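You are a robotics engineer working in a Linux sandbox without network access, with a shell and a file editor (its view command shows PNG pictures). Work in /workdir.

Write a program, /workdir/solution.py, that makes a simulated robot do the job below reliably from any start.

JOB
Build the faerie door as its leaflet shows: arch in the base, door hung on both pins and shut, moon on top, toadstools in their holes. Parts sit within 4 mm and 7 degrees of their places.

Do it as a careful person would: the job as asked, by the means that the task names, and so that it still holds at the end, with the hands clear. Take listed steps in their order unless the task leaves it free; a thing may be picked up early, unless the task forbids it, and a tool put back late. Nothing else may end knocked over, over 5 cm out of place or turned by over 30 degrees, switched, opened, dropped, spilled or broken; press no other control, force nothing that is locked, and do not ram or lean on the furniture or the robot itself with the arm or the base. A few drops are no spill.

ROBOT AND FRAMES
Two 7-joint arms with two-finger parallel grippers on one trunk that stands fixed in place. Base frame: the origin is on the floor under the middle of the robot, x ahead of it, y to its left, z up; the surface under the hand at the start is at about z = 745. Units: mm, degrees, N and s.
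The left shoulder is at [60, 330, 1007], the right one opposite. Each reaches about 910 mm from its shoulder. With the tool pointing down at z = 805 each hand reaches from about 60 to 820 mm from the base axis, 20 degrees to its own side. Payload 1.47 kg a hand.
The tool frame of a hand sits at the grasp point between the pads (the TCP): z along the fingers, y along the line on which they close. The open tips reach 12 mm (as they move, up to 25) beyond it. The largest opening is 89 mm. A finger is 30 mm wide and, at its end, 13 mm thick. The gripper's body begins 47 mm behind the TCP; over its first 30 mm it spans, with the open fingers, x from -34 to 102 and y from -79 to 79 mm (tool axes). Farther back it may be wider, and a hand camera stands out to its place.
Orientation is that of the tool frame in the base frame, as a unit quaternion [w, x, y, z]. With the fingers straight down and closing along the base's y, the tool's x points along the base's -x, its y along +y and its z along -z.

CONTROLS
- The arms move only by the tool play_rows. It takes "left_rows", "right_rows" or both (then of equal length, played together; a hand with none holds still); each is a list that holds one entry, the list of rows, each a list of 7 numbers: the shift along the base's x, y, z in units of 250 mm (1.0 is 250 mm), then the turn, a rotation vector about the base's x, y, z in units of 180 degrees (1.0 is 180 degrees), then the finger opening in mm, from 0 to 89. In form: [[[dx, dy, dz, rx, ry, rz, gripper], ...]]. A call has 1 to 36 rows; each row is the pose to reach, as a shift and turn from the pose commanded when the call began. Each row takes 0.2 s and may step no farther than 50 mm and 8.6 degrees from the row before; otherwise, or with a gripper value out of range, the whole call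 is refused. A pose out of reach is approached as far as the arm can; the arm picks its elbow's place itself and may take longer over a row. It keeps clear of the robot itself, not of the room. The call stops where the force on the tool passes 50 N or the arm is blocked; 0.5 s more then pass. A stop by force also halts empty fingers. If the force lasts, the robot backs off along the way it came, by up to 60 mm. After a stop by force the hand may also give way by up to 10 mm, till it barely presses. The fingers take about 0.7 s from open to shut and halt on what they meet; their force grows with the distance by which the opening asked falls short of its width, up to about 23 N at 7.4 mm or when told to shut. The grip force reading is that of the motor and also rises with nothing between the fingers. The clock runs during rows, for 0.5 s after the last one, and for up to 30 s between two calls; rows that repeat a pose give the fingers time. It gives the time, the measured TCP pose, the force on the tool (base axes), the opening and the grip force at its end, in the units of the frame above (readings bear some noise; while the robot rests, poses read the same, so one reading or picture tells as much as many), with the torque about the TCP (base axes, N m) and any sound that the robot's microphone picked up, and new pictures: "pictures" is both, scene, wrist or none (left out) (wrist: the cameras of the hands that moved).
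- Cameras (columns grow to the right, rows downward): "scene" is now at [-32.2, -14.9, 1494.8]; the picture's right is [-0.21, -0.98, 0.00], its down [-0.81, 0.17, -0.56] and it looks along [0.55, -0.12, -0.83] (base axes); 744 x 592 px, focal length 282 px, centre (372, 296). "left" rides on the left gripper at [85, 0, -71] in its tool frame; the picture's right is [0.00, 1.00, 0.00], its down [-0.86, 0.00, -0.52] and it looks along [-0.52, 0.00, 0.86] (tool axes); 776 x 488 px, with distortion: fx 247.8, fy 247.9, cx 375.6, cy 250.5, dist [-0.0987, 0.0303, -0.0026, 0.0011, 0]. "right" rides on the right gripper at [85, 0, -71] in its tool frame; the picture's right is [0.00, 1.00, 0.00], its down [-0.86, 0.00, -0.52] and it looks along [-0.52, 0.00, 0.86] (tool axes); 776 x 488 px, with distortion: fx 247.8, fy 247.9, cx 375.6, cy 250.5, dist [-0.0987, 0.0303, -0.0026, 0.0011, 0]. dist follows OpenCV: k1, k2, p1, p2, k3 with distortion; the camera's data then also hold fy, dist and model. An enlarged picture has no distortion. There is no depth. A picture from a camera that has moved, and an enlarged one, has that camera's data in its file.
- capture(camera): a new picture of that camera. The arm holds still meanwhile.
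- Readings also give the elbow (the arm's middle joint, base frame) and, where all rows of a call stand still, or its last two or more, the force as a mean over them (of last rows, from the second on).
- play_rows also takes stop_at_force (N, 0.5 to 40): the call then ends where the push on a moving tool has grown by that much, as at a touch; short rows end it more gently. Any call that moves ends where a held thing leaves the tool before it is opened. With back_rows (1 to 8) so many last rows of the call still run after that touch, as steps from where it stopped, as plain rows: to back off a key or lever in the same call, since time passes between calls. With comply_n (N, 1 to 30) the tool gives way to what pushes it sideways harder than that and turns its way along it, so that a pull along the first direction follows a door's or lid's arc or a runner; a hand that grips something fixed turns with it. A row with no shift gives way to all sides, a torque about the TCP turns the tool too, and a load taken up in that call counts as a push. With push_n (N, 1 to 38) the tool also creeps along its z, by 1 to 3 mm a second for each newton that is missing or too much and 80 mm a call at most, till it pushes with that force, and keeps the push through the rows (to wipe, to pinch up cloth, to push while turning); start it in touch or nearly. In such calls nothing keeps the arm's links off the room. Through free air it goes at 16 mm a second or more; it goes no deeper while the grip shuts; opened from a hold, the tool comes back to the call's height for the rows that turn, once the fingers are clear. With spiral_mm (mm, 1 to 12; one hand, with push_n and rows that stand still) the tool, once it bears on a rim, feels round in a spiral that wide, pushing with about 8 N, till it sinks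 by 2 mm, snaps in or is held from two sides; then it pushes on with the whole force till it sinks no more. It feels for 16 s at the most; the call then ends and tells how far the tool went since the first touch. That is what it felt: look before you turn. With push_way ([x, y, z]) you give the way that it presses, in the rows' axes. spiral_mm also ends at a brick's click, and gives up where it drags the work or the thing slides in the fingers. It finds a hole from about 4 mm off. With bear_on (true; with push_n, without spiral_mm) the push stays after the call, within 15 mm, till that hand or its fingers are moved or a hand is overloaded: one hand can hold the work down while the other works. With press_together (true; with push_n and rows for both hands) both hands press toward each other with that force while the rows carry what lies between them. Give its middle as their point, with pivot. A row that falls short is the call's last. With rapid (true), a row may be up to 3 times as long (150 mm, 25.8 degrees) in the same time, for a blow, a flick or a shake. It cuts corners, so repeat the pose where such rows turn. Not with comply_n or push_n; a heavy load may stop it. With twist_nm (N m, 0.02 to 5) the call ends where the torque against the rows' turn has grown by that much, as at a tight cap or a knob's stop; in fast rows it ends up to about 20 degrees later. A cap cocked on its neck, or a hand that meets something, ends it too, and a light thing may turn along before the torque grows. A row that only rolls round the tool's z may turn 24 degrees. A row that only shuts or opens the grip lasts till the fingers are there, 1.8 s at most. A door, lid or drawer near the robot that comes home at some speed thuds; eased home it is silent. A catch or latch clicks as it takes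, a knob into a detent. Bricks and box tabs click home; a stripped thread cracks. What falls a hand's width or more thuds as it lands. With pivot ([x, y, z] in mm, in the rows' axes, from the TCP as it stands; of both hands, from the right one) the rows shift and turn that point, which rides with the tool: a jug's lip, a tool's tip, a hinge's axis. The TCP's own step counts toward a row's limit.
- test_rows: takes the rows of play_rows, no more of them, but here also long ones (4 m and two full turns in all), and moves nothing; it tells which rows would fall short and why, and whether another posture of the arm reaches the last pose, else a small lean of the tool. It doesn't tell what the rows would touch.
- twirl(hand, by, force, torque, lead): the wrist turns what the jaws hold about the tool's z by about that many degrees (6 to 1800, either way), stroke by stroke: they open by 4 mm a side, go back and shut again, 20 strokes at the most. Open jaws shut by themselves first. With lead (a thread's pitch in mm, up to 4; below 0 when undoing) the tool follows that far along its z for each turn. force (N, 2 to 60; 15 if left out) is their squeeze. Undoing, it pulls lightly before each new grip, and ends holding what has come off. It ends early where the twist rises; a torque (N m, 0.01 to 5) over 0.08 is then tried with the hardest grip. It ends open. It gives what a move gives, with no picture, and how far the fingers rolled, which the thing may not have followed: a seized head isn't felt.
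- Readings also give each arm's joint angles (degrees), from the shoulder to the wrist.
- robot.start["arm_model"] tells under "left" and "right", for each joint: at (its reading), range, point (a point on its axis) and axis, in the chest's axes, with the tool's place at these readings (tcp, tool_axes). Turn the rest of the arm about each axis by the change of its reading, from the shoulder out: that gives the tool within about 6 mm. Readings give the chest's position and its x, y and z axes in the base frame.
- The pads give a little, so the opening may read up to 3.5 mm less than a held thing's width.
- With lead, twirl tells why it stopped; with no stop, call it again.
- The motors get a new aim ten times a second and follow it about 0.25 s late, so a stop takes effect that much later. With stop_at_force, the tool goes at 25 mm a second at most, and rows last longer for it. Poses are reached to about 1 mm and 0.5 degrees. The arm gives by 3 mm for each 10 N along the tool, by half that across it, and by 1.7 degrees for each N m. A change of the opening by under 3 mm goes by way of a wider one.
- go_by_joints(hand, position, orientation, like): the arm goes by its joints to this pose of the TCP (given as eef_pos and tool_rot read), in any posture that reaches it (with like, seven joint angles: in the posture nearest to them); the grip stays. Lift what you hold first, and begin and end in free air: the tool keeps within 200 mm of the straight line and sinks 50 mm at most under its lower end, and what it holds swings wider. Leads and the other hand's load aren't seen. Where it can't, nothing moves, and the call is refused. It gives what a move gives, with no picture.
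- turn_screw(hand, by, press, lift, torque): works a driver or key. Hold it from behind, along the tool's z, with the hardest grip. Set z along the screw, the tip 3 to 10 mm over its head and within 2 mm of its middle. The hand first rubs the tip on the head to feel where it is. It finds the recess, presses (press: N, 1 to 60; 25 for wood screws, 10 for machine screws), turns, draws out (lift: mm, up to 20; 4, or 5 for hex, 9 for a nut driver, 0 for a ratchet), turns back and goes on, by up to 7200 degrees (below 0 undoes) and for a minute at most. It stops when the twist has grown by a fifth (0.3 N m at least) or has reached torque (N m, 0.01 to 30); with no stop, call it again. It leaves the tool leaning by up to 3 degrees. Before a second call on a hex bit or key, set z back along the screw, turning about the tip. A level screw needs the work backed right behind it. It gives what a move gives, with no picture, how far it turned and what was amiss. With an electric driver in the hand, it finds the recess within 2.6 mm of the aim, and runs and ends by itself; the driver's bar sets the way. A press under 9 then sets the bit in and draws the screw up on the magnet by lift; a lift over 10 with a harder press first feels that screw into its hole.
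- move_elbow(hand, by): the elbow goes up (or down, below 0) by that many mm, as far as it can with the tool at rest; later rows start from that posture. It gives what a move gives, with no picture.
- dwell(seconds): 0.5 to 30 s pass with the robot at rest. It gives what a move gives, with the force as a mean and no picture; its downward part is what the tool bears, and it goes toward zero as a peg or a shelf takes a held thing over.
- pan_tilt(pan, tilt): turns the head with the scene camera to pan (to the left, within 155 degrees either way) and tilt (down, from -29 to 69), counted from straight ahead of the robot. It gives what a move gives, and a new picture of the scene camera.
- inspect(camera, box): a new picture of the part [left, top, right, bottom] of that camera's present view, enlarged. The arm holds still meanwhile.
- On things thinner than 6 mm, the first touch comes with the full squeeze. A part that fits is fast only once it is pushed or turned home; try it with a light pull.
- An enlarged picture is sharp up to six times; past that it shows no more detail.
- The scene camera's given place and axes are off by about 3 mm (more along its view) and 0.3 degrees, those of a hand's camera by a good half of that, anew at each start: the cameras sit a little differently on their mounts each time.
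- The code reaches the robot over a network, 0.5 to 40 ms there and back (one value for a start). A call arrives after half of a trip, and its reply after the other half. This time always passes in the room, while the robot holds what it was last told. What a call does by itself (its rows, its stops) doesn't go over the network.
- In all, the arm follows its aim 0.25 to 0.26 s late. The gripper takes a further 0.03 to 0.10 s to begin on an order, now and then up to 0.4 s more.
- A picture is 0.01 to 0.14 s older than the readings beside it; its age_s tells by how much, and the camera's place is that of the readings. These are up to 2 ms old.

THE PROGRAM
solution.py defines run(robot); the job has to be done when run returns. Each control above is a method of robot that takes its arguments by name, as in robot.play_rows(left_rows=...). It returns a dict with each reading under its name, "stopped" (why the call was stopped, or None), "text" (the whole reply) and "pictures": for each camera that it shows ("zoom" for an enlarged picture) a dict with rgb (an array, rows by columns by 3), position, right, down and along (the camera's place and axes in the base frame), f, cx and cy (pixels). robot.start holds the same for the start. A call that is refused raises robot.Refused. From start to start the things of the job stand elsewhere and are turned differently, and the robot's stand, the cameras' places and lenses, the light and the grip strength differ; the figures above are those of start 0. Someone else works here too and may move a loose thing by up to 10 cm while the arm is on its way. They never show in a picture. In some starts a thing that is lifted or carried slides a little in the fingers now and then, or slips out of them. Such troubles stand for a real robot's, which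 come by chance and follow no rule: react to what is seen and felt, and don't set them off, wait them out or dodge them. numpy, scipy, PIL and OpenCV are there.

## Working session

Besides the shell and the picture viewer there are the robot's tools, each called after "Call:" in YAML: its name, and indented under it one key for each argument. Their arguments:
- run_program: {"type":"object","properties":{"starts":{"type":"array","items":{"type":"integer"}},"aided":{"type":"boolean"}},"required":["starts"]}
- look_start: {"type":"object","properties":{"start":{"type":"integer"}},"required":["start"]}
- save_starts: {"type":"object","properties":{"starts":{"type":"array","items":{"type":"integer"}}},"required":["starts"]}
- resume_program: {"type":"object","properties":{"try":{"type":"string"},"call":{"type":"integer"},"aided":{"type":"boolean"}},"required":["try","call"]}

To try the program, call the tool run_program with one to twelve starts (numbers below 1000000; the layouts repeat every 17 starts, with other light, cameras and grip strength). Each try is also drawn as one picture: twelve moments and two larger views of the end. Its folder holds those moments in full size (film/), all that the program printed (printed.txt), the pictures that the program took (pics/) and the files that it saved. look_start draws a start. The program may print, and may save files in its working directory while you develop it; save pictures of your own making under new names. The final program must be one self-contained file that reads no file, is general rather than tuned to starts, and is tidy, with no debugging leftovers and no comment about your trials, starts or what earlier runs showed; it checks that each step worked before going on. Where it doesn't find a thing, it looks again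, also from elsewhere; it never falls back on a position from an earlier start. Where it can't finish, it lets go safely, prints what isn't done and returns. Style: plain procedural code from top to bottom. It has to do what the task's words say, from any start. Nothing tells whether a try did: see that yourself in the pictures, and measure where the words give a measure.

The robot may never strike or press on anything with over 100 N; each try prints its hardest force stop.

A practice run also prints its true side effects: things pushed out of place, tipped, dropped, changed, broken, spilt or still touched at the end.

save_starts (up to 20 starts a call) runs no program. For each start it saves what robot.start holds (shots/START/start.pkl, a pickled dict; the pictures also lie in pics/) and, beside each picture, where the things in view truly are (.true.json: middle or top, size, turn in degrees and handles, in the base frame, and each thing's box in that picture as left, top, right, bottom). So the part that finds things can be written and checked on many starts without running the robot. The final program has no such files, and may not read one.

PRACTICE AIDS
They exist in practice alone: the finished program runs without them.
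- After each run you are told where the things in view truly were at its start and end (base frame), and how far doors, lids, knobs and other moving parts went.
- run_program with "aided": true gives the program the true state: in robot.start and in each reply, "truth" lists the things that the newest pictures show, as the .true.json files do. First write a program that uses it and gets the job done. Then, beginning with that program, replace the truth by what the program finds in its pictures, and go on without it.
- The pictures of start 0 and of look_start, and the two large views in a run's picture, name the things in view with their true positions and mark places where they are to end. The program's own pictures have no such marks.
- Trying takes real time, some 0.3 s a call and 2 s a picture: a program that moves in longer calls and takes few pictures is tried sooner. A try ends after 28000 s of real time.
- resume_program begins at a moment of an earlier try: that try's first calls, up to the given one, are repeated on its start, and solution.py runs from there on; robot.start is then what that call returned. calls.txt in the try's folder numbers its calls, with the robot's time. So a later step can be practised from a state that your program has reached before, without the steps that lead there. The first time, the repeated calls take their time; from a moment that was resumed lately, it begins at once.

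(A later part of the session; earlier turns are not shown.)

```bash
cd /workdir && ls dev/src && cat dev/mk.sh && cat dev/src/10_geometry.py dev/src/20_shapes.py
```

```text
10_geometry.py
20_shapes.py
30_vision.py
40_arms.py
50_looking.py
60_planning.py
70_job.py
90_dev.py
#!/bin/bash
cd /workdir
if [ "$1" = final ]; then cat dev/src/[1-7]*.py > solution.py; else cat dev/src/[1-9]*.py "$@" > solution.py; fi
python3 -m py_compile solution.py && wc -l solution.py
"""Builds the faerie door: arch, door, moon, toadstools, in the leaflet's order.

Every part has a shape model. Parts are found by colour, measured by fitting the model's
edges to pictures, and measured again in the hand just before they are lowered into place.
Poses are 4 x 4 matrices in the base frame; lengths are in mm and angles in degrees.
"""
from functools import lru_cache
from itertools import product

import cv2
import numpy as np
from scipy.spatial import ConvexHull
from scipy.spatial.transform import Rotation

X, Y, Z = np.eye(3)
RANDOM = np.random.default_rng(0)


# ---------------------------------------------------------------- poses

def turn(axis, degrees=1.0):
    return cv2.Rodrigues(np.asarray(axis, float) * np.radians(degrees))[0]


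def turn_vector(R):
    return Rotation.from_matrix(R).as_rotvec(degrees=True)


def pose(p=(0, 0, 0), R=np.eye(3)):
    T = np.eye(4)
    T[:3, :3], T[:3, 3] = R, p
    return T


def inverse(T):
    return pose(-T[:3, :3].T @ T[:3, 3], T[:3, :3].T)


def apply(T, points):
    return np.asarray(points, float) @ T[:3, :3].T + T[:3, 3]


def shifted(T, by):
    return pose(T[:3, 3] + by, T[:3, :3])


def between(A, B, share):
    spin = turn(turn_vector(B[:3, :3] @ A[:3, :3].T), share)
    return pose(A[:3, 3] + share * (B[:3, 3] - A[:3, 3]), spin @ A[:3, :3])


def unit(v):
    return v / (np.linalg.norm(v, axis=-1, keepdims=True) + 1e-12)


def angle(a, b):
    return np.degrees(np.arccos(np.clip(unit(a) @ unit(b), -1, 1)))


def apart(A, B):
    """Distance and angle between two poses."""
    return np.linalg.norm(A[:3, 3] - B[:3, 3]), np.linalg.norm(turn_vector(A[:3, :3] @ B[:3, :3].T))


# ---------------------------------------------------------------- shape models

PAINTS = ['plain', 'stone', 'teal', 'gold', 'red', 'purple', 'moss', 'wood', 'iron', 'cream', 'paper', 'ink', 'table']


def solid(corners, paint='plain'):
    """A convex piece."""
    hull = ConvexHull(np.array(corners, float))
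    planes = hull.equations[np.unique(hull.equations.round(3) + 0.0, axis=0, return_index=True)[1]]
    return dict(hull=hull, planes=planes, paint=PAINTS.index(paint))


def block(xs, ys, zs, paint='plain'):
    return solid(list(product(xs, ys, zs)), paint)


def slab(outline, ys, paint):
    """An outline in x and z, drawn out along y."""
    return solid([(x, y, z) for x, z in outline for y in ys], paint)


def arc(x, y, radius, first=0, last=360, sides=16):
    a = np.radians(np.linspace(first, last, sides + 1))
    return np.c_[np.cos(a), np.sin(a)] * radius + (x, y)


def lathe(x, y, profile, paint, sides=16):
    """A profile of (radius, z), turned about an upright axis."""
    return solid([(u, v, z) for r, z in profile for u, v in arc(x, y, r, sides=sides)[:-1]], paint)


def band(outer, inner, half, bevel, paint):
    """The strip between two lines in x and z, 2 * half thick, with bevelled edges."""
    sections = [[(x, side * y, z) for p, q in (ends, ends[::-1]) for side in (-1, 1)
                 for (x, z), y in ((p, half - bevel), (p + (q - p) * min(bevel / np.linalg.norm(q - p), 0.3), half))]
                for ends in np.stack([outer, inner], axis=1)]
    return [solid(a + b, paint) for a, b in zip(sections, sections[1:])]


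def oblong(x, y, width, depth):
    return np.array([(-1, -1), (1, -1), (1, 1), (-1, 1), (-1, -1)]) * (width / 2, depth / 2) + (x, y)


def patch(outline, z, paint, frame=np.eye(4)):
    """Edges round a hole or spot (outline anticlockwise) in a face of the given paint."""
    corners, up = apply(frame, [(u, v, z) for u, v in outline]), frame[:3, 2]
    return [(a, b, up, up, np.cross(up, unit(b - a)), PAINTS.index(paint)) for a, b in zip(corners, corners[1:])]


def gaps(shape, points):
    """About how far each point lies outside a shape; below 0 inside it."""
    beyond = points @ shape['planes'][:, :3].T + shape['planes'][:, 3]
    return np.maximum.reduceat(beyond, shape['starts'], axis=1).min(axis=1)


def least_gap(shape, T, points, most=30.0):
    """The smallest gap between a shape at T and any of the points, counted up to most."""
    local = apply(inverse(T), points)
    near = ((local > shape['box'][0] - most) & (local < shape['box'][1] + most)).all(axis=1)
    return min(most, gaps(shape, local[near]).min()) if near.any() else most


def make_shape(solids, patches=(), step=2.0, skin_step=4.0):
    """Joins convex pieces, and spreads sample points over their skin and along their edges."""
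    shape = dict(planes=np.vstack([s['planes'] for s in solids]), solids=solids,
                 starts=np.cumsum([0] + [len(s['planes']) for s in solids[:-1]]),
                 corners=np.vstack([s['hull'].points for s in solids]))
    edges, skin = [], []
    for piece in solids:
        hull = piece['hull']
        normals, facets = hull.equations[:, :3], hull.points[hull.simplices]
        for i, k in product(range(len(normals)), range(3)):
            j = hull.neighbors[i, k]
            if j > i and normals[i] @ normals[j] < 0.9999:
                a, b = np.delete(facets[i], k, axis=0)
                edges.append((a, b, normals[i], normals[j], unit(normals[i] + normals[j]), piece['paint']))
        areas = np.linalg.norm(np.cross(facets[:, 1] - facets[:, 0], facets[:, 2] - facets[:, 0]), axis=1)
        pick = RANDOM.choice(len(areas), int(hull.area / skin_step ** 2) + 1, p=areas / areas.sum())
        points = np.einsum('ni,nij->nj', RANDOM.dirichlet([1, 1, 1], len(pick)), facets[pick])
        skin.append(np.c_[points, normals[pick], np.full(len(pick), piece['paint'])])
    samples = []
    for a, b, n1, n2, out, paint in edges + list(patches):
        count = max(1, round(np.linalg.norm(b - a) / step))
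        samples += [[*(a + (b - a) * (i + 0.5) / count), *unit(b - a), *n1, *n2, *out, paint] for i in range(count)]
    samples, skin = np.array(samples), RANDOM.permutation(np.vstack(skin))
    at, n1, n2 = samples[:, :3], samples[:, 6:9], samples[:, 9:12]
    bare = (gaps(shape, at + 0.1 * n1 - 0.05 * n2) > 0) & (gaps(shape, at + 0.1 * n2 - 0.05 * n1) > 0)
    shape['edges'] = samples[bare | (n1 == n2).all(axis=1)]
    shape['skin'] = skin[gaps(shape, skin[:, :3] + 0.1 * skin[:, 3:6]) > 0]
    shape['box'] = shape['corners'].min(axis=0), shape['corners'].max(axis=0)
    shape['points'] = np.vstack([np.unique(shape['corners'].round(1), axis=0), RANDOM.permutation(shape['edges'])[:400, :3],
                                 shape['skin'][:300, :3]])
    shape['paint'] = solids[0]['paint']
    shape['middle'] = shape['skin'][shape['skin'][:, 6] == shape['paint'], :3].mean(axis=0)
    shape['radius'] = np.linalg.norm(shape['corners'] - shape['middle'], axis=1).max()
    return shape


# In a part's own frame x points to the right, y to the back and z up from its foot.
HINGE_ON_ARCH = np.array([-47.0, -16.45, 18])
HINGE_ON_DOOR = np.array([-47.1, -4.1, 0])


def arch_shape():
    x, y, _ = HINGE_ON_ARCH
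    outer, inner = ([(r, 0), *arc(0, 94.3, r, 0, 180, 14), (-r, 0)] for r in (56, 34.1))
    solids = band(outer, inner, 8, 1, 'stone') + [block((-2.4, 2.4), (-2.4, 2.4), (150, 161.5), 'iron')]
    for ledge, tip in ((36, 47.1), (86, 101.2)):
        solids += [block((x - 4.4, x + 4.4), (y - 4.3, -8), (ledge - 4.3, ledge), 'iron'),
                   lathe(x, y, [(1.9, ledge), (1.9, tip - 2), (0.7, tip)], 'iron', 8)]
    return make_shape(solids)


def door_shape():
    x, y, _ = HINGE_ON_DOOR
    solids = [slab([(-37, 0), (37, 0), *arc(0, 76, 37, 0, 180, 12)], (-2.9, 2.9), 'teal')]
    for z in (22, 72):
        solids += [block((x + 4, 8), (-5, -2.9), (z - 3, z + 3), 'iron'), lathe(x, y, [(5.95, z - 4), (5.95, z + 4)], 'iron')]
    knob = lathe(27.1, 48, [(5, 9), (5, 12), (3, 13)], 'gold', 12)['hull'].points
    return make_shape(solids + [solid(knob @ turn(X, 90).T, 'gold')], step=1.5, skin_step=3)


def moon_shape():
    solids = band(arc(0, 29.85, 20.05, 164, 376, 14), arc(0, 39.1, 18.4, 189, 351, 14), 5.5, 0.8, 'gold')
    return make_shape(solids + [block((-8.95, 8.95), (-6.95, 6.95), (0, 10.9), 'gold')], step=1, skin_step=2)


def toadstool_shape(paint, radius, stem, neck, rim, top):
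    cap = [(0.93 * radius, neck), *arc(0, rim, (radius, top - rim), 0, 78, 6), (0.1, top)]
    stalk = [(stem - 0.8, 0), (stem, 0.8), (stem, neck)]
    return dict(make_shape([lathe(0, 0, cap, paint, 24), lathe(0, 0, stalk, 'cream', 12)], step=1.5, skin_step=2.5), round=True)


def base_shape():
    left = [(-49.7, -65.8), (-82.6, -57.2), (-89, -51.5), (-100.7, -11.6), (-96.1, 37.7), (-91.2, 46.2), (-71, 63)]
    right = [(51.8, -66.7), (86.6, -54), (91.1, -47.5), (99.9, -8), (94.6, 40.8), (92, 47.3), (70, 63.9)]
    solids = [solid([(k * x, k * y, z) for x, y in half + [(0, -61.8), (0, 68)] for k, z in layers], paint)
              for paint, layers in (('moss', ((1, 13), (1, 27), (0.985, 28))), ('plain', ((1, 0), (1, 13))))
              for half in (left, right)]
    holes = [oblong(-45, 32, 23.2, 17.3), oblong(45, 32, 23.2, 17.3), arc(-73.9, -28, 5.8), arc(68, -26, 7.6)]
    stones = [arc(-0.1, -2, (22.9, 12.7), sides=9), arc(-12.1, -29.9, (16.1, 8.95), sides=9),
              arc(13.9, -45.9, (13.4, 7.45), sides=9)]
    patches = [e for hole in holes for e in patch(hole, 27.2, 'moss')]
    patches += [e for stone in stones for e in patch(stone, 28.8, 'moss')]
    return make_shape(solids, patches, step=3, skin_step=8)


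def board_shape():
    racks = [((-198, -62), (53, 87)), ((-158, -96.5), (-56, -43.7)), ((-158, -96.5), (-36.4, -24.3)), ((75, 195), (-112, -78.4))]
    solids = [block((-230, 230), (-140, 140), (0, 9), 'wood')] + [block(xs, ys, (9, 21), 'wood') for xs, ys in racks]
    holes = [arc(100, -95.2, 7.8), arc(170, -95.2, 5.9)]
    shape = make_shape(solids, [e for hole in holes for e in patch(hole, 21, 'wood')], step=5, skin_step=16)
    around = [(x, y, 0, *Z, PAINTS.index('table')) for x in range(-275, 276, 10) for y in range(-185, 186, 10)
              if abs(x) > 235 or abs(y) > 145]
    return dict(shape, skin=RANDOM.permutation(np.vstack([shape['skin'], around])))


def leaflet_shape():
    """The leaning sheet on its stand, with its darkest prints."""
    sheet = pose((0, -91, 2), turn(X, -27))
    prints = [((-192, -105), (180, 208)), ((62, 188), (22, 106)), ((-75, 22), (16, 46)), ((-55, -6), (46, 104)),
              ((35, 68), (192, 230))]
    solids = [slab([(-210, 0), (210, 0), (-210, 298), (210, 298)], (0, 4), 'paper')]
    solids += [block(us, (-0.3, 0), vs, 'ink') for us, vs in prints]
    solids = [solid(apply(sheet, piece['hull'].points), PAINTS[piece['paint']]) for piece in solids]
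    stand = solid([(x, y, z) for x in (-205, 205) for y, z in ((-86, 0), (97, 0), (46, 255))])
    return make_shape(solids + [stand], step=8, skin_step=16)


SHAPES = dict(arch=arch_shape(), door=door_shape(), moon=moon_shape(), base=base_shape(), board=board_shape(),
              red=toadstool_shape('red', 24, 7, 58.3, 62.7, 76), purple=toadstool_shape('purple', 18, 5.2, 44.6, 48, 58.3),
              leaflet=leaflet_shape())

# Room to keep out of. The table, the clutter beyond the board's ends and the space over things not yet
# found are placed by the board; the walls and the robot's own stands are in the base frame.
ZONES = dict(table=[block((-900, 900), (-900, 900), (-300, 0))], unknown=[block((-330, 330), (-600, 600), (0, 190))],
             clutter=[solid([(x, side * y, z) for x in (-300, 300) for y, z in ((330, 0), (330, 60), (385, 115), (900, 115), (900, 0))])
                      for side in (-1, 1)],
             walls=[block((-500, 1500), (side * 540, side * 900), (0, 2000)) for side in (-1, 1)]
             + [lathe(x, y, [(r, 0), (r, top)], 'plain', 8) for x, y, r, top in ((60, 330, 85, 1100), (60, -330, 85, 1100), (-20, 0, 70, 1600))])
SHAPES.update({name: make_shape(solids, step=500, skin_step=200) for name, solids in ZONES.items()})


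def fingertip(opening):
    """How far the fingertips reach beyond the TCP; they swing on links."""
    return np.sqrt(55 ** 2 - (opening / 2 - 9) ** 2) - 30.3


@lru_cache(maxsize=None)
def hand_shape(opening):
    """Fingers, links, body, wrist and camera, in the tool frame."""
    tip, solids = fingertip(opening), []
    for side in (-1, 1):
        y = side * (opening / 2 + np.array([0, 6, 13, 16, 31]))
        pad = [(-16, tip - 40), (16, tip - 40), (16, tip - 2.5), (13.5, tip), (-13.5, tip), (-16, tip - 2.5)]
        solids += [slab(pad, y[[0, 1]], 'plain'), block((-10, 10), y[[1, 2]], (tip - 40, tip - 7)),
                   solid([(x, v, tip + z) for x in (-15, 15) for v, z in
                          ((y[0], -40), (y[3], -40), (y[4], -60), (y[4], -68), (y[0], -68))])]
    solids += [block((-32, 34), (-54, 54), (-150, -47)), block((-9, 9), (-86, 86), (-100, -43)),
               block((-60, -32), (-20, 20), (-150, -78)), lathe(0, 0, [(48, -250), (48, -150)], 'plain', 8),
               solid([(x, y, z) for y in (-15, 15) for x, z in ((70, -74), (98, -61), (108, -88), (34, -140), (34, -110))])]
    return make_shape(solids, step=6, skin_step=14)
```

```bash
cd /workdir && cat dev/src/30_vision.py dev/src/40_arms.py
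```

```text
# ---------------------------------------------------------------- pictures

# Hue, saturation and brightness of each paint, with the table top taken as white.
COLOURS = dict(stone=((12, 68), (0.07, 0.33), (0.15, 0.85)), teal=((155, 205), (0.27, 2), (0.12, 2)),
               gold=((30, 54), (0.64, 2), (0.15, 3)), red=((-14, 14), (0.5, 2), (0.15, 3)),
               purple=((252, 305), (0.24, 2), (0.12, 2)), moss=((64, 100), (0.27, 0.62), (0.12, 0.9)),
               wood=((20, 46), (0.27, 0.64), (0.4, 3)), iron=((-180, 540), (-1, 2), (-1, 0.27)),
               cream=((22, 62), (0.1, 0.33), (0.55, 3)), paper=((-180, 540), (-1, 0.2), (0.95, 3)),
               ink=((-180, 540), (-1, 2), (-1, 0.6)), table=((-180, 540), (-1, 0.14), (0.55, 1.5)), plain=((0, 0), (2, 2), (0, 0)))


def likeness(rgb, paint):
    """From 0 to 1: how much each colour looks like a paint."""
    h, s, v = np.moveaxis(cv2.cvtColor(rgb, cv2.COLOR_RGB2HSV), -1, 0)
    hues, sats, values = COLOURS[PAINTS[paint]]
    h = (h - np.mean(hues) + 180) % 360 - 180 + np.mean(hues)
    like = 1.0
    for channel, (low, high), soft in ((h, hues, 8), (s, sats, 0.07), (v, values, 0.14)):
        like = like * np.clip(np.minimum(channel - low, high - channel) / soft + 0.5, 0, 1)
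    return like.astype(np.float32)


def paint_map(shot, paint):
    if paint not in shot['maps']:
        shot['maps'][paint] = likeness(shot['rgb'], paint)
    return shot['maps'][paint]


def project(shot, points):
    """Pixels and depths of points in the base frame."""
    local = apply(inverse(shot['camera']), points)
    depth = np.maximum(local[..., 2], 1.0)
    return local[..., :2] / depth[..., None] * shot['f'] + shot['centre'], depth


def rays(shot, pixels):
    local = np.c_[(np.reshape(pixels, (-1, 2)) - shot['centre']) / shot['f'], np.ones(np.size(pixels) // 2)]
    return unit(local @ shot['camera'][:3, :3].T)


def at_height(shot, pixels, z):
    eye, ways = shot['camera'][:3, 3], rays(shot, pixels)
    return eye + ways * ((z - eye[2]) / np.minimum(ways[:, 2:], -0.01))


def framed(shot, pixels, margin=0):
    return ((pixels >= margin) & (pixels <= np.array(shot['rgb'].shape[1::-1]) - 1 - margin)).all(axis=-1)


def lookup(image, pixels, outside=0.0):
    u, v = np.moveaxis(np.rint(np.clip(pixels, -1, 9999)).astype(int), -1, 0)
    inside = (u >= 0) & (v >= 0) & (u < image.shape[1]) & (v < image.shape[0])
    return np.where(inside, image[v * inside, u * inside], outside)


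def outline_mask(shot, shape, T, grow=0):
    mask = np.zeros(shot['rgb'].shape[:2], np.uint8)
    for piece in shape['solids']:
        pixels, depth = project(shot, apply(T, piece['hull'].points))
        if depth.min() > 10:
            cv2.fillConvexPoly(mask, cv2.convexHull(np.rint(pixels).astype(np.int32)), 1)
    return cv2.dilate(mask, np.ones((2 * grow + 1,) * 2, np.uint8)) > 0


def hidden(points, eye, things):
    """Which points lie behind one of the (shape, pose) things, seen from the eye."""
    blocked = np.zeros(len(points), bool)
    starts, ends = points + 2.0 * unit(eye - points), eye + 30.0 * unit(points - eye)
    for shape, T in things:
        middle = apply(T, shape['middle'])
        near = np.linalg.norm(np.cross(unit(points - eye), middle - eye), axis=1) < shape['radius']
        normals, offsets = shape['planes'][:, :3], shape['planes'][:, 3]
        here = apply(inverse(T), starts[near]) @ normals.T + offsets
        slope = apply(inverse(T), ends[near]) @ normals.T + offsets - here
        crossing = -here / np.where(abs(slope) < 1e-9, 1e-9, slope)
        enter = np.maximum.reduceat(np.where(slope < 0, crossing, 0), shape['starts'], axis=1).clip(0)
        leave = np.minimum.reduceat(np.where(slope >= 0, crossing, 1), shape['starts'], axis=1).clip(None, 1)
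        blocked[near] |= (enter < leave).any(axis=1)
    return blocked


# ---------------------------------------------------------------- fitting a shape to pictures

def match_edges(shape, T, shot, reach, others):
    """For each edge sample in view, the likeliest places of that edge in the picture, within reach mm."""
    edges, eye = shape['edges'], shot['camera'][:3, 3]
    towards = unit(apply(inverse(T), eye) - edges[:, :3])
    n1, n2 = edges[:, 6:9], edges[:, 9:12]
    f1, f2, bend = (n1 * towards).sum(axis=1), (n2 * towards).sum(axis=1), (n1 * n2).sum(axis=1)
    border = (f1 * f2 < 0) | ((bend > 0.9999) & (f1 > 0.2))
    crease = (bend < 0.6) & (np.minimum(f1, f2) > 0.15) & (reach < 3)
    points = apply(T, edges[:, :3])
    use = (border | crease) & (abs((edges[:, 3:6] * towards).sum(axis=1)) < 0.97) & framed(shot, project(shot, points)[0], 4)
    use[use] = ~hidden(points[use], eye, [(shape, T), *others, *shot['hands']])
    edges, points, border = edges[use], points[use], border[use]
    if not len(edges):
        return None
    pixels, depth = project(shot, points)
    along = unit(project(shot, points + 0.1 * edges[:, 3:6] @ T[:3, :3].T)[0] - pixels)
    across = along[:, ::-1] * (1, -1)
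    outward = project(shot, points + 0.1 * edges[:, 12:15] @ T[:3, :3].T)[0] - pixels
    across *= np.where((across * outward).sum(axis=1) < 0, -1, 1)[:, None]
    pitch = np.maximum(reach * shot['f'] / depth / 14, 0.6)
    offsets = pitch[:, None] * np.arange(-18, 19)
    profile = 0
    for aside in (-1.5, 0, 1.5):
        grid = ((pixels + aside * along)[:, None] + offsets[..., None] * across[:, None]).astype(np.float32)
        profile = profile + cv2.remap(shot['rgb'], grid, None, cv2.INTER_LINEAR, borderMode=cv2.BORDER_REPLICATE) / 3
    like = np.zeros(offsets.shape, np.float32)
    for paint in np.unique(edges[:, 15]).astype(int):
        like[edges[:, 15] == paint] = likeness(profile[edges[:, 15] == paint], paint)
    rise = np.linalg.norm(profile[:, 5:-3] - profile[:, 3:-5], axis=2)
    contrast = rise / (profile[:, 4:-4].mean(axis=2) + 0.15)
    ends_here = like[:, :-8] * (1 - like[:, 8:])
    worth = contrast ** 2 / (contrast ** 2 + 0.12 ** 2) * np.where(border[:, None], 0.25 + 0.75 * ends_here, 0.3)
    before, peak, after = rise[:, :-2], rise[:, 1:-1], rise[:, 2:]
    worth = worth[:, 1:-1] * ((peak >= before) & (peak > after)) * np.sqrt(peak / (peak.max(axis=1, keepdims=True) + 1e-6))
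    place = offsets[:, 5:-5] + pitch[:, None] * (after - before) / (2 * np.maximum(2 * peak - before - after, 1e-6))
    best = np.argsort(-worth, axis=1)[:, :3]
    return dict(shot=shot, local=edges[:, :3], across=across, border=border, worth=np.take_along_axis(worth, best, 1),
                place=np.take_along_axis(place, best, 1) + (pixels * across).sum(axis=1)[:, None])


def misfits(match, T, spread):
    """Each sample's distance to its best match in mm, that match's weight, and the way to move it there."""
    shot, across = match['shot'], match['across']
    points = apply(T, match['local'])
    pixels, depth = project(shot, points)
    miss = (match['place'] - (pixels * across).sum(axis=1)[:, None]) * (depth / shot['f'])[:, None]
    spread = np.maximum(spread, 0.6 * depth / shot['f'])[:, None]
    weight = match['worth'] / (1 + (miss / spread) ** 2) ** 2
    pick = np.arange(len(miss)), weight.argmax(axis=1)
    ways = np.c_[across, -((pixels - shot['centre']) * across).sum(axis=1) / shot['f']] @ shot['camera'][:3, :3].T
    return miss[pick], weight[pick], points, ways


def fit(shape, T, shots, reaches=(6, 3, 1.5), doubt=(20, 20, 20, 20, 20, 20), axes=np.eye(3), others=(), mount=0):
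    """Moves a shape from T till its edges lie on those in the pictures.

    doubt says how far T may be off along and about the given axes. With mount over 0, the camera's
    place on its mount is fitted too. Gives the pose, the share of edges that were met, and the mount's correction.
    """
    frame = np.kron(np.eye(2), axes)
    prior = np.diag(np.r_[np.zeros(6), 1 / (mount * np.array([2, 2, 3, 0.2, 0.2, 0.2]) + 1e-4) ** 2])
    prior[:6, :6] = frame @ np.diag(1 / np.array(doubt, float) ** 2) @ frame.T
    if 'round' in shape:
        prior[3:6, 3:6] += 100 * np.outer(T[:3, 2], T[:3, 2])
    moved, matches, correction = np.zeros(12), [], np.eye(4)
    cameras, shots = [shot['camera'] for shot in shots], [dict(shot) for shot in shots]
    for reach in reaches:
        matches = [m for m in (match_edges(shape, T, shot, reach, others) for shot in shots) if m]
        for spread in reach * np.array([0.8, 0.55, 0.4, 0.3, 0.25]):
            middle = apply(T, shape['middle'])
            normal, pull = prior.copy(), -prior @ moved
            for match in matches:
                miss, weight, points, ways = misfits(match, T, spread)
                eye, axes_of_camera = match['shot']['camera'][:3, 3], match['shot']['camera'][:3, :3]
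                J = np.c_[ways, np.radians(np.cross(points - middle, ways)), -ways @ axes_of_camera,
                          -np.radians(np.cross(points - eye, ways)) @ axes_of_camera]
                normal += J.T * weight @ J / 0.7 ** 2
                pull += J.T * weight @ miss / 0.7 ** 2
            step = np.linalg.solve(normal, pull)
            moved += step
            T = pose(middle + step[:3], turn(step[3:6])) @ shifted(T, -middle)
            correction = pose(moved[6:9], turn(moved[9:]))
            for shot, camera in zip(shots, cameras):
                shot['camera'] = camera @ correction
    met = [misfits(match, T, 0.6)[1][match['border']] for match in matches]
    met = np.concatenate(met + [np.zeros(5)])
    return T, float(np.minimum(met * 2, 1).mean()), correction




def colour_share(shape, T, shots, others):
    """The share of the shape's visible skin that has its colour in the pictures."""
    skin = shape['skin'][shape['skin'][:, 6] == shape['paint']][:400]
    points, met, seen = apply(T, skin[:, :3]), 0, 3
    for shot in shots:
        eye, pixels = shot['camera'][:3, 3], project(shot, points)[0]
        facing = (skin[:, 3:6] @ T[:3, :3].T * unit(eye - points)).sum(axis=1).clip(0) * framed(shot, pixels)
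        facing[facing > 0] *= ~hidden(points[facing > 0], eye, [(shape, T), *others, *shot['hands']])
        met, seen = met + facing @ lookup(paint_map(shot, shape['paint']), pixels), seen + facing.sum()
    return float(met / seen)


# ---------------------------------------------------------------- searching pictures for a shape

def evidence(shape, shot, others):
    """For each paint of a shape: 1 where the picture shows it, -1 where it shows that the shape is not there."""
    maps = np.array([paint_map(shot, paint) for paint in np.unique(painted(shape)[:, 6]).astype(int)])
    against = 1 - maps.max(axis=0)
    for other, T in [*others, *shot['hands']]:
        against[outline_mask(shot, other, T, 2)] = 0
    return maps - against


def painted(shape):
    return shape['skin'][shape['skin'][:, 6] != PAINTS.index('plain')]


def shrunk(image, shot, mm):
    """A picture averaged over cells some mm wide and framed with zeros, and the cells' width in pixels."""
    cell = max(1, round(mm * shot['f'] / shot['range']))
    rows, columns = np.array(image.shape) // cell
    small = cv2.resize(image[:rows * cell, :columns * cell], (columns, rows), interpolation=cv2.INTER_AREA)
    return np.pad(cv2.blur(small, (3, 3)), 1), cell


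def coverage(skin, layers, Rs, ps, shots, maps):
    """How well skin points would cover their paints in the pictures, for many poses at once."""
    total, points = 0, np.float32(np.c_[skin[:, :3], np.ones(len(skin))].T)
    for shot, (images, cell) in zip(shots, maps):
        (u0, v0), f, (_, rows, columns) = (shot['centre'] + 0.5) / cell + 1, shot['f'] / cell, images.shape
        lens = np.array([[f, 0, u0], [0, f, v0], [0, 0, 1]]) @ shot['camera'][:3, :3].T
        away = ps - shot['camera'][:3, 3]
        matrices = np.float32(lens @ np.concatenate([Rs, away[..., None]], axis=2)).transpose(1, 0, 2)
        u, v, depth = (matrices.reshape(-1, 4) @ points).reshape(3, len(ps), -1)
        near = 1 / np.maximum(depth, 20)
        cells = (v * near).clip(0, rows - 1).astype('i4') * columns + (u * near).clip(0, columns - 1).astype('i4')
        facing = np.float32(np.einsum('pi,pij->pj', -unit(away), Rs)) @ np.float32(skin[:, 3:6].T)
        weight = facing.clip(0) * np.minimum(np.float32(shot['range']) * near, 1.3) ** 2
        total = total + (images.take(cells + layers * rows * columns) * weight).sum(axis=1)
    return 4 * total / len(skin) / len(shots)


def climb(shape, Rs, ps, shots, others, shifts=np.eye(3), turns=np.eye(3)):
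    """Improves many guesses by random steps along and about the given axes; gives the best that differ."""
    middle = (ps + Rs @ shape['middle']).mean(axis=0)
    shots = [dict(shot, range=np.linalg.norm(shot['camera'][:3, 3] - middle)) for shot in shots]
    sharp, skin = [evidence(shape, shot, others) for shot in shots], painted(shape)
    layers = np.unique(skin[:, 6], return_inverse=True)[1]
    for scale, keep, count in ((0.25, 160, 70), (0.12, 60, 120), (0.06, 30, 200), (0.025, 30, 400)):
        mm = scale * shape['radius']
        maps = [[shrunk(image, shot, mm / 5) for image in images] for shot, images in zip(shots, sharp)]
        maps = [(np.array([image for image, _ in pairs]), pairs[0][1]) for pairs in maps]
        scores = coverage(skin[:count], layers[:count], Rs, ps, shots, maps)
        for size in (1.3, 1, 0.5) * 4:
            spin = Rotation.from_rotvec(RANDOM.normal(0, 1.2 * size * scale, (len(ps), len(turns))) @ turns).as_matrix()
            new_Rs = spin @ Rs
            new_ps = ps + (Rs - new_Rs) @ shape['middle'] + RANDOM.normal(0, 0.7 * size * mm, (len(ps), len(shifts))) @ shifts
            new = coverage(skin[:count], layers[:count], new_Rs, new_ps, shots, maps)
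            better = new > scores
            Rs, ps, scores = np.where(better[:, None, None], new_Rs, Rs), np.where(better[:, None], new_ps, ps), np.maximum(new, scores)
        order = np.argsort(-scores)[:keep]
        Rs, ps, scores = Rs[order], ps[order], scores[order]
    best = []
    for R, p, score in zip(Rs, ps, scores):
        if all(np.linalg.norm(p - T[:3, 3]) > 0.3 * shape['radius'] or angle(R[:, 2], T[:3, 2]) > 25 for T, _ in best):
            best.append((pose(p, R), float(score)))
    return best[:3]


def colour_spots(shape, shots, points, others, most):
    """The points where the pictures agree best on a patch of the shape's colour."""
    score, seen = np.zeros(len(points)), np.full(len(points), 0.5)
    for shot in shots:
        like, pixels = paint_map(shot, shape['paint']), project(shot, points)[0]
        scale = shot['f'] / np.linalg.norm(shot['camera'][:3, 3] - points.mean(axis=0))
        spot, around = (cv2.blur(like, (2 * round(mm * scale) + 1,) * 2) for mm in (6, 1.5 * shape['radius']))
        open_view = ~np.any([outline_mask(shot, *thing) for thing in [*others, *shot['hands']]], axis=0)
        score += lookup(spot - around, pixels)
        seen += lookup(np.maximum(open_view, like), pixels)
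    score, spots = score / seen, []
    while len(spots) < most and score.max() > 0.15:
        spots.append(points[score.argmax()])
        score[np.linalg.norm(points - spots[-1], axis=1) < 1.3 * shape['radius']] = 0
    return spots


# ---------------------------------------------------------------- arms

HANDS = ('left', 'right')
DOWN = np.diag([-1.0, 1, -1])
PARKED = dict(left=pose((280, 390, 1120), turn(Z, 90) @ DOWN), right=pose((280, -370, 1120), turn(Z, -90) @ DOWN))
LOWEST_JOINTS = np.array([-170, -110, -1, 15, -165, 14, -167])
HIGHEST_JOINTS = np.array([170, 110, 1, 143, 165, 160, 167])
# How near a hand may come to each thing.
MARGINS = dict(table=0.7, board=0.7, base=1, arch=1, door=2, moon=3, red=3, purple=3, leaflet=6, clutter=0, walls=0, unknown=0)

STATE = {}  # the robot, and its newest readings
GRIP = {}   # the opening last asked of each hand
HELD = {}   # for a hand that holds a part: its name, and its pose in the tool frame
WORLD = {}  # the pose of each thing and zone


class Setback(Exception):
    """A step did not go as planned."""


def command(control, **arguments):
    try:
        reply = getattr(STATE['robot'], control)(**arguments)
    except STATE['robot'].Refused as refusal:
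        raise Setback(f'{control} was refused: {refusal}')
    STATE.update(reply)
    return reply


def tool(hand):
    w, x, y, z = STATE[hand + '_tool_rot']
    return pose(STATE[hand + '_eef_pos'], Rotation.from_quat([x, y, z, w]).as_matrix())


def joints(hand):
    return np.array(STATE[hand + '_joint angles'], float)


def other_hand(hand):
    return HANDS[hand == 'left']


def forward(hand, q):
    """The tool's pose, and a point on and the direction of each joint's axis."""
    model = STATE['arm_model'][hand]
    R, p = np.array(STATE['chest axes'], float).T, np.array(STATE['chest position'], float)
    points, axes = [], []
    for point, axis, change in zip(np.array(model['point']), np.array(model['axis']), q - model['at']):
        points.append(R @ point + p)
        axes.append(R @ axis)
        R = R @ turn(axis, change)
        p = points[-1] - R @ point
    return pose(R @ model['tcp'] + p, R @ np.array(model['tool_axes']).T), np.array(points), np.array(axes)


def posture(hand, T, near=None):
    """Joint angles that bring the tool to T with the elbow upright, or None."""
    if near is None:
        _, points, axes = forward(hand, np.zeros(7))
        x, y, _ = apply(T, (0, 0, -250)) - points[0]
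        q = np.array([np.degrees(np.arctan2(y, x)) * axes[0, 2], 0, 0, 95, 0, 85, 0])
        now, _, axes = forward(hand, q)
        twist = now[:3, :3].T @ T[:3, :3]
        q[6] = np.degrees(np.arctan2(twist[1, 0] - twist[0, 1], twist[0, 0] + twist[1, 1])) * (axes[6] @ now[:3, 2])
    else:
        q = near * (1, 1, 0, 1, 1, 1, 1)
    for _ in range(20):
        now, points, axes = forward(hand, q)
        error = np.r_[(T[:3, 3] - now[:3, 3]) / 300, cv2.Rodrigues(T[:3, :3] @ now[:3, :3].T)[0].ravel()]
        if np.linalg.norm(error) < 0.003:
            q[6] = (q[6] + 180) % 360 - 180
            return q if (q > LOWEST_JOINTS).all() and (q < HIGHEST_JOINTS).all() else None
        J = np.r_[np.cross(axes, now[:3, 3] - points).T / 300, axes.T] * (1, 1, 0, 1, 1, 1, 1)
        step = J.T @ np.linalg.solve(J @ J.T + 0.002 * np.eye(6), error)
        q = q + np.degrees(step) * min(1, 0.5 / abs(step).max())
        q[3] = min(q[3], 150)
    return None


def arm_balls(hand, q):
    """Centres and radii of balls that cover the forearm and wrist (the first eight), the upper arm and the hand."""
    T, points, _ = forward(hand, q)
    forearm = [points[3] + share * (points[5] - points[3]) for share in np.linspace(0, 1, 6)]
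    wrist = apply(T, [(0, 0, -265), (0, 0, -200)])
    rest = [points[1], (points[1] + points[3]) / 2, *apply(T, [(0, 0, -90), (75, 0, -90), (0, 0, -10)])]
    return np.array([*forearm, *wrist, *rest]), np.array([80, 75, 70, 65, 65, 65, 60, 55, 80, 75, 95, 45, 65])


@lru_cache(maxsize=None)
def parked_balls(hand):
    return arm_balls(hand, posture(hand, PARKED[hand]))


def room(hand, T, q, opening, load=None, ignore=(), extra=0):
    """How many mm the arm, the hand and its load have to spare, up to 25. Loose parts get an extra margin."""
    fingers, (balls, radii) = hand_shape(round(opening)), arm_balls(hand, q)
    theirs, their_radii = parked_balls(other_hand(hand))
    spare = (np.linalg.norm(balls[:, None] - theirs, axis=2) - radii[:, None] - their_radii).min()
    own = apply(T, fingers['points'])
    carried = apply(T @ load[1], SHAPES[load[0]]['points']) if load else np.zeros((0, 3))
    for name, place in WORLD.items():
        shape = SHAPES[name]
        if name in ignore or spare < 0:
            continue
        gap = min(least_gap(shape, place, carried), (gaps(shape, apply(inverse(place), balls[:8])) - radii[:8]).min())
        if shape['radius'] < 100:
            gap = min(gap, least_gap(fingers, T, apply(place, shape['points'])))
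        else:
            gap = min(gap, least_gap(shape, place, own))
        spare = min(spare, gap - MARGINS[name] - extra * (name in ('moon', 'red', 'purple')))
    return min(spare, 25.0)


def line(A, B, step=25.0, degrees=7.0):
    distance, turned = apart(A, B)
    count = int(max(distance / step, turned / degrees)) + 1
    return [between(A, B, (i + 1) / count) for i in range(count)]


def route(hand, start, q0, end, q1, opening, load=None):
    """A low path with room to spare between two poses: up, across and down. None if there is none."""
    shoulder = forward(hand, q0)[1][0]
    ends = [(T[:3, 3], room(hand, T, q, opening, load)) for T, q in ((start, q0), (end, q1))]

    def passable(poses, q):
        for T in poses:
            after = posture(hand, T, q)
            if after is None or abs(after - q).max() > 30:
                return None
            wanted = min([18] + [spare - 1 + 0.15 * np.linalg.norm(T[:3, 3] - p) for p, spare in ends])
            if room(hand, T, after, opening, load) < wanted:
                return None
            q = after
        return q

    def tops(T, q):
        found = [(0, T, q)]
        for inward in (0, 0.5):
            way, last, after = Z + inward * unit((shoulder - T[:3, 3]) * (1, 1, 0)), T, q
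            for rise in (30, 65, 110, 160, 220, 290):
                top = shifted(T, rise * way)
                after = passable(line(last, top), after) if top[2, 3] < 1200 else None
                if after is None:
                    break
                found.append((rise * (1 + inward), top, after))
                last = top
        return found

    def across(A, qa, B, qb):
        count = int(max(apart(A, B)[0] / 25, abs(qb - qa).sum() / 7)) + 1
        poses = [pose(A[:3, 3] + s * (B[:3, 3] - A[:3, 3]), forward(hand, qa + s * (qb - qa))[0][:3, :3])
                 for s in np.arange(1, count) / count] + [B]
        middle = count // 2
        q = posture(hand, poses[middle], (qa + qb) / 2)
        likely = q is not None and passable([poses[middle]], q) is not None
        return poses if likely and passable(poses, qa) is not None else None

    direct = across(start, q0, end, q1)
    if direct:
        return direct
    pairs = sorted(product(tops(start, q0), tops(end, q1)), key=lambda pair: pair[0][0] + pair[1][0])
    for (_, A, qa), (_, B, qb) in pairs[1:]:
        poses = across(A, qa, B, qb)
        if poses:
            return line(start, A) + poses + line(B, end)
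    return None


def play(hand, poses, opening=None, **options):
    """Moves through the poses. Gives why it stopped early, or None."""
    GRIP[hand] = GRIP[hand] if opening is None else float(opening)
    for first in range(0, len(poses), 36):
        start = tool(hand)
        rows, last = [], start
        for T in poses[first:first + 36]:
            last = line(last, T, 48, 8.4)[0]
            rows.append([*((last[:3, 3] - start[:3, 3]) / 250).tolist(),
                         *(turn_vector(last[:3, :3] @ start[:3, :3].T) / 180).tolist(), GRIP[hand]])
        reply = command('play_rows', **{hand + '_rows': [rows]}, **options)
        if hand in HELD and GRIP[hand] == 0 and ('left the tool' in str(reply['stopped']) or reply[hand + '_grip_width'] < 2):
            raise Setback(f'the {HELD.pop(hand)[0]} left the fingers')
        if reply['stopped']:
            return reply['stopped']
    return None


def follow(hand, poses, opening=None):
    stopped = play(hand, poses + poses[-1:], opening)
    distance, turned = apart(tool(hand), poses[-1])
    if stopped or distance > 8 or turned > 4:
        raise Setback(f'the {hand} arm did not get there ({stopped})')


def settle(hand, T, **options):
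    """A short straight move, corrected till the tool reads T."""
    for _ in range(4):
        stopped = play(hand, line(tool(hand), T, 4 if options else 12, 3) + [T], **options)
        distance, turned = apart(tool(hand), T)
        if stopped or (distance < 0.3 and turned < 0.25):
            return stopped
    return None


def feel(hand, T, step, force):
    """Goes straight to T in short steps, but no farther than a touch. Gives whether it touched."""
    return bool(play(hand, line(tool(hand), T, step, 2), stop_at_force=force))


def swing(hand, T):
    """Goes to T by the joints, with the elbow upright. For free air only."""
    x, y, z, w = Rotation.from_matrix(T[:3, :3]).as_quat().tolist()
    like = posture(hand, T)
    command('go_by_joints', hand=hand, position=T[:3, 3].tolist(), orientation=[w, x, y, z],
            like=(joints(hand) if like is None else like).tolist())


def travel(hand, T, opening=89):
    """Takes the hand and its load to T, with the other arm out of the way. Gives whether there was a clear path."""
    park(other_hand(hand))
    start, load = tool(hand), HELD.get(hand)
    q0, q1 = posture(hand, start, joints(hand)), posture(hand, T)
    width = STATE[hand + '_grip_width'] if load else opening
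    poses = q1 is not None and route(hand, start, joints(hand) if q0 is None else q0, T, q1, width, load)
    if poses:
        follow(hand, poses, None if load else opening)
    return bool(poses)


def rise(hand):
    """Takes the hand up, and a little towards its shoulder, till it is over everything on the table."""
    T = tool(hand)
    lift = WORLD['table'][2, 3] + 270 - T[2, 3]
    if lift > 0:
        inward = unit((forward(hand, joints(hand))[1][0] - T[:3, 3]) * (1, 1, 0))
        back = shifted(T, -min(lift, 50) * T[:3, 2])
        top = shifted(back, Z * (T[2, 3] + lift - back[2, 3]) + inward * 0.3 * lift * (joints(hand)[3] > 115))
        play(hand, line(T, back, 10) + line(back, top))


def park(hand):
    if max(apart(tool(hand), PARKED[hand])) > 20:
        rise(hand)
        swing(hand, PARKED[hand])
```

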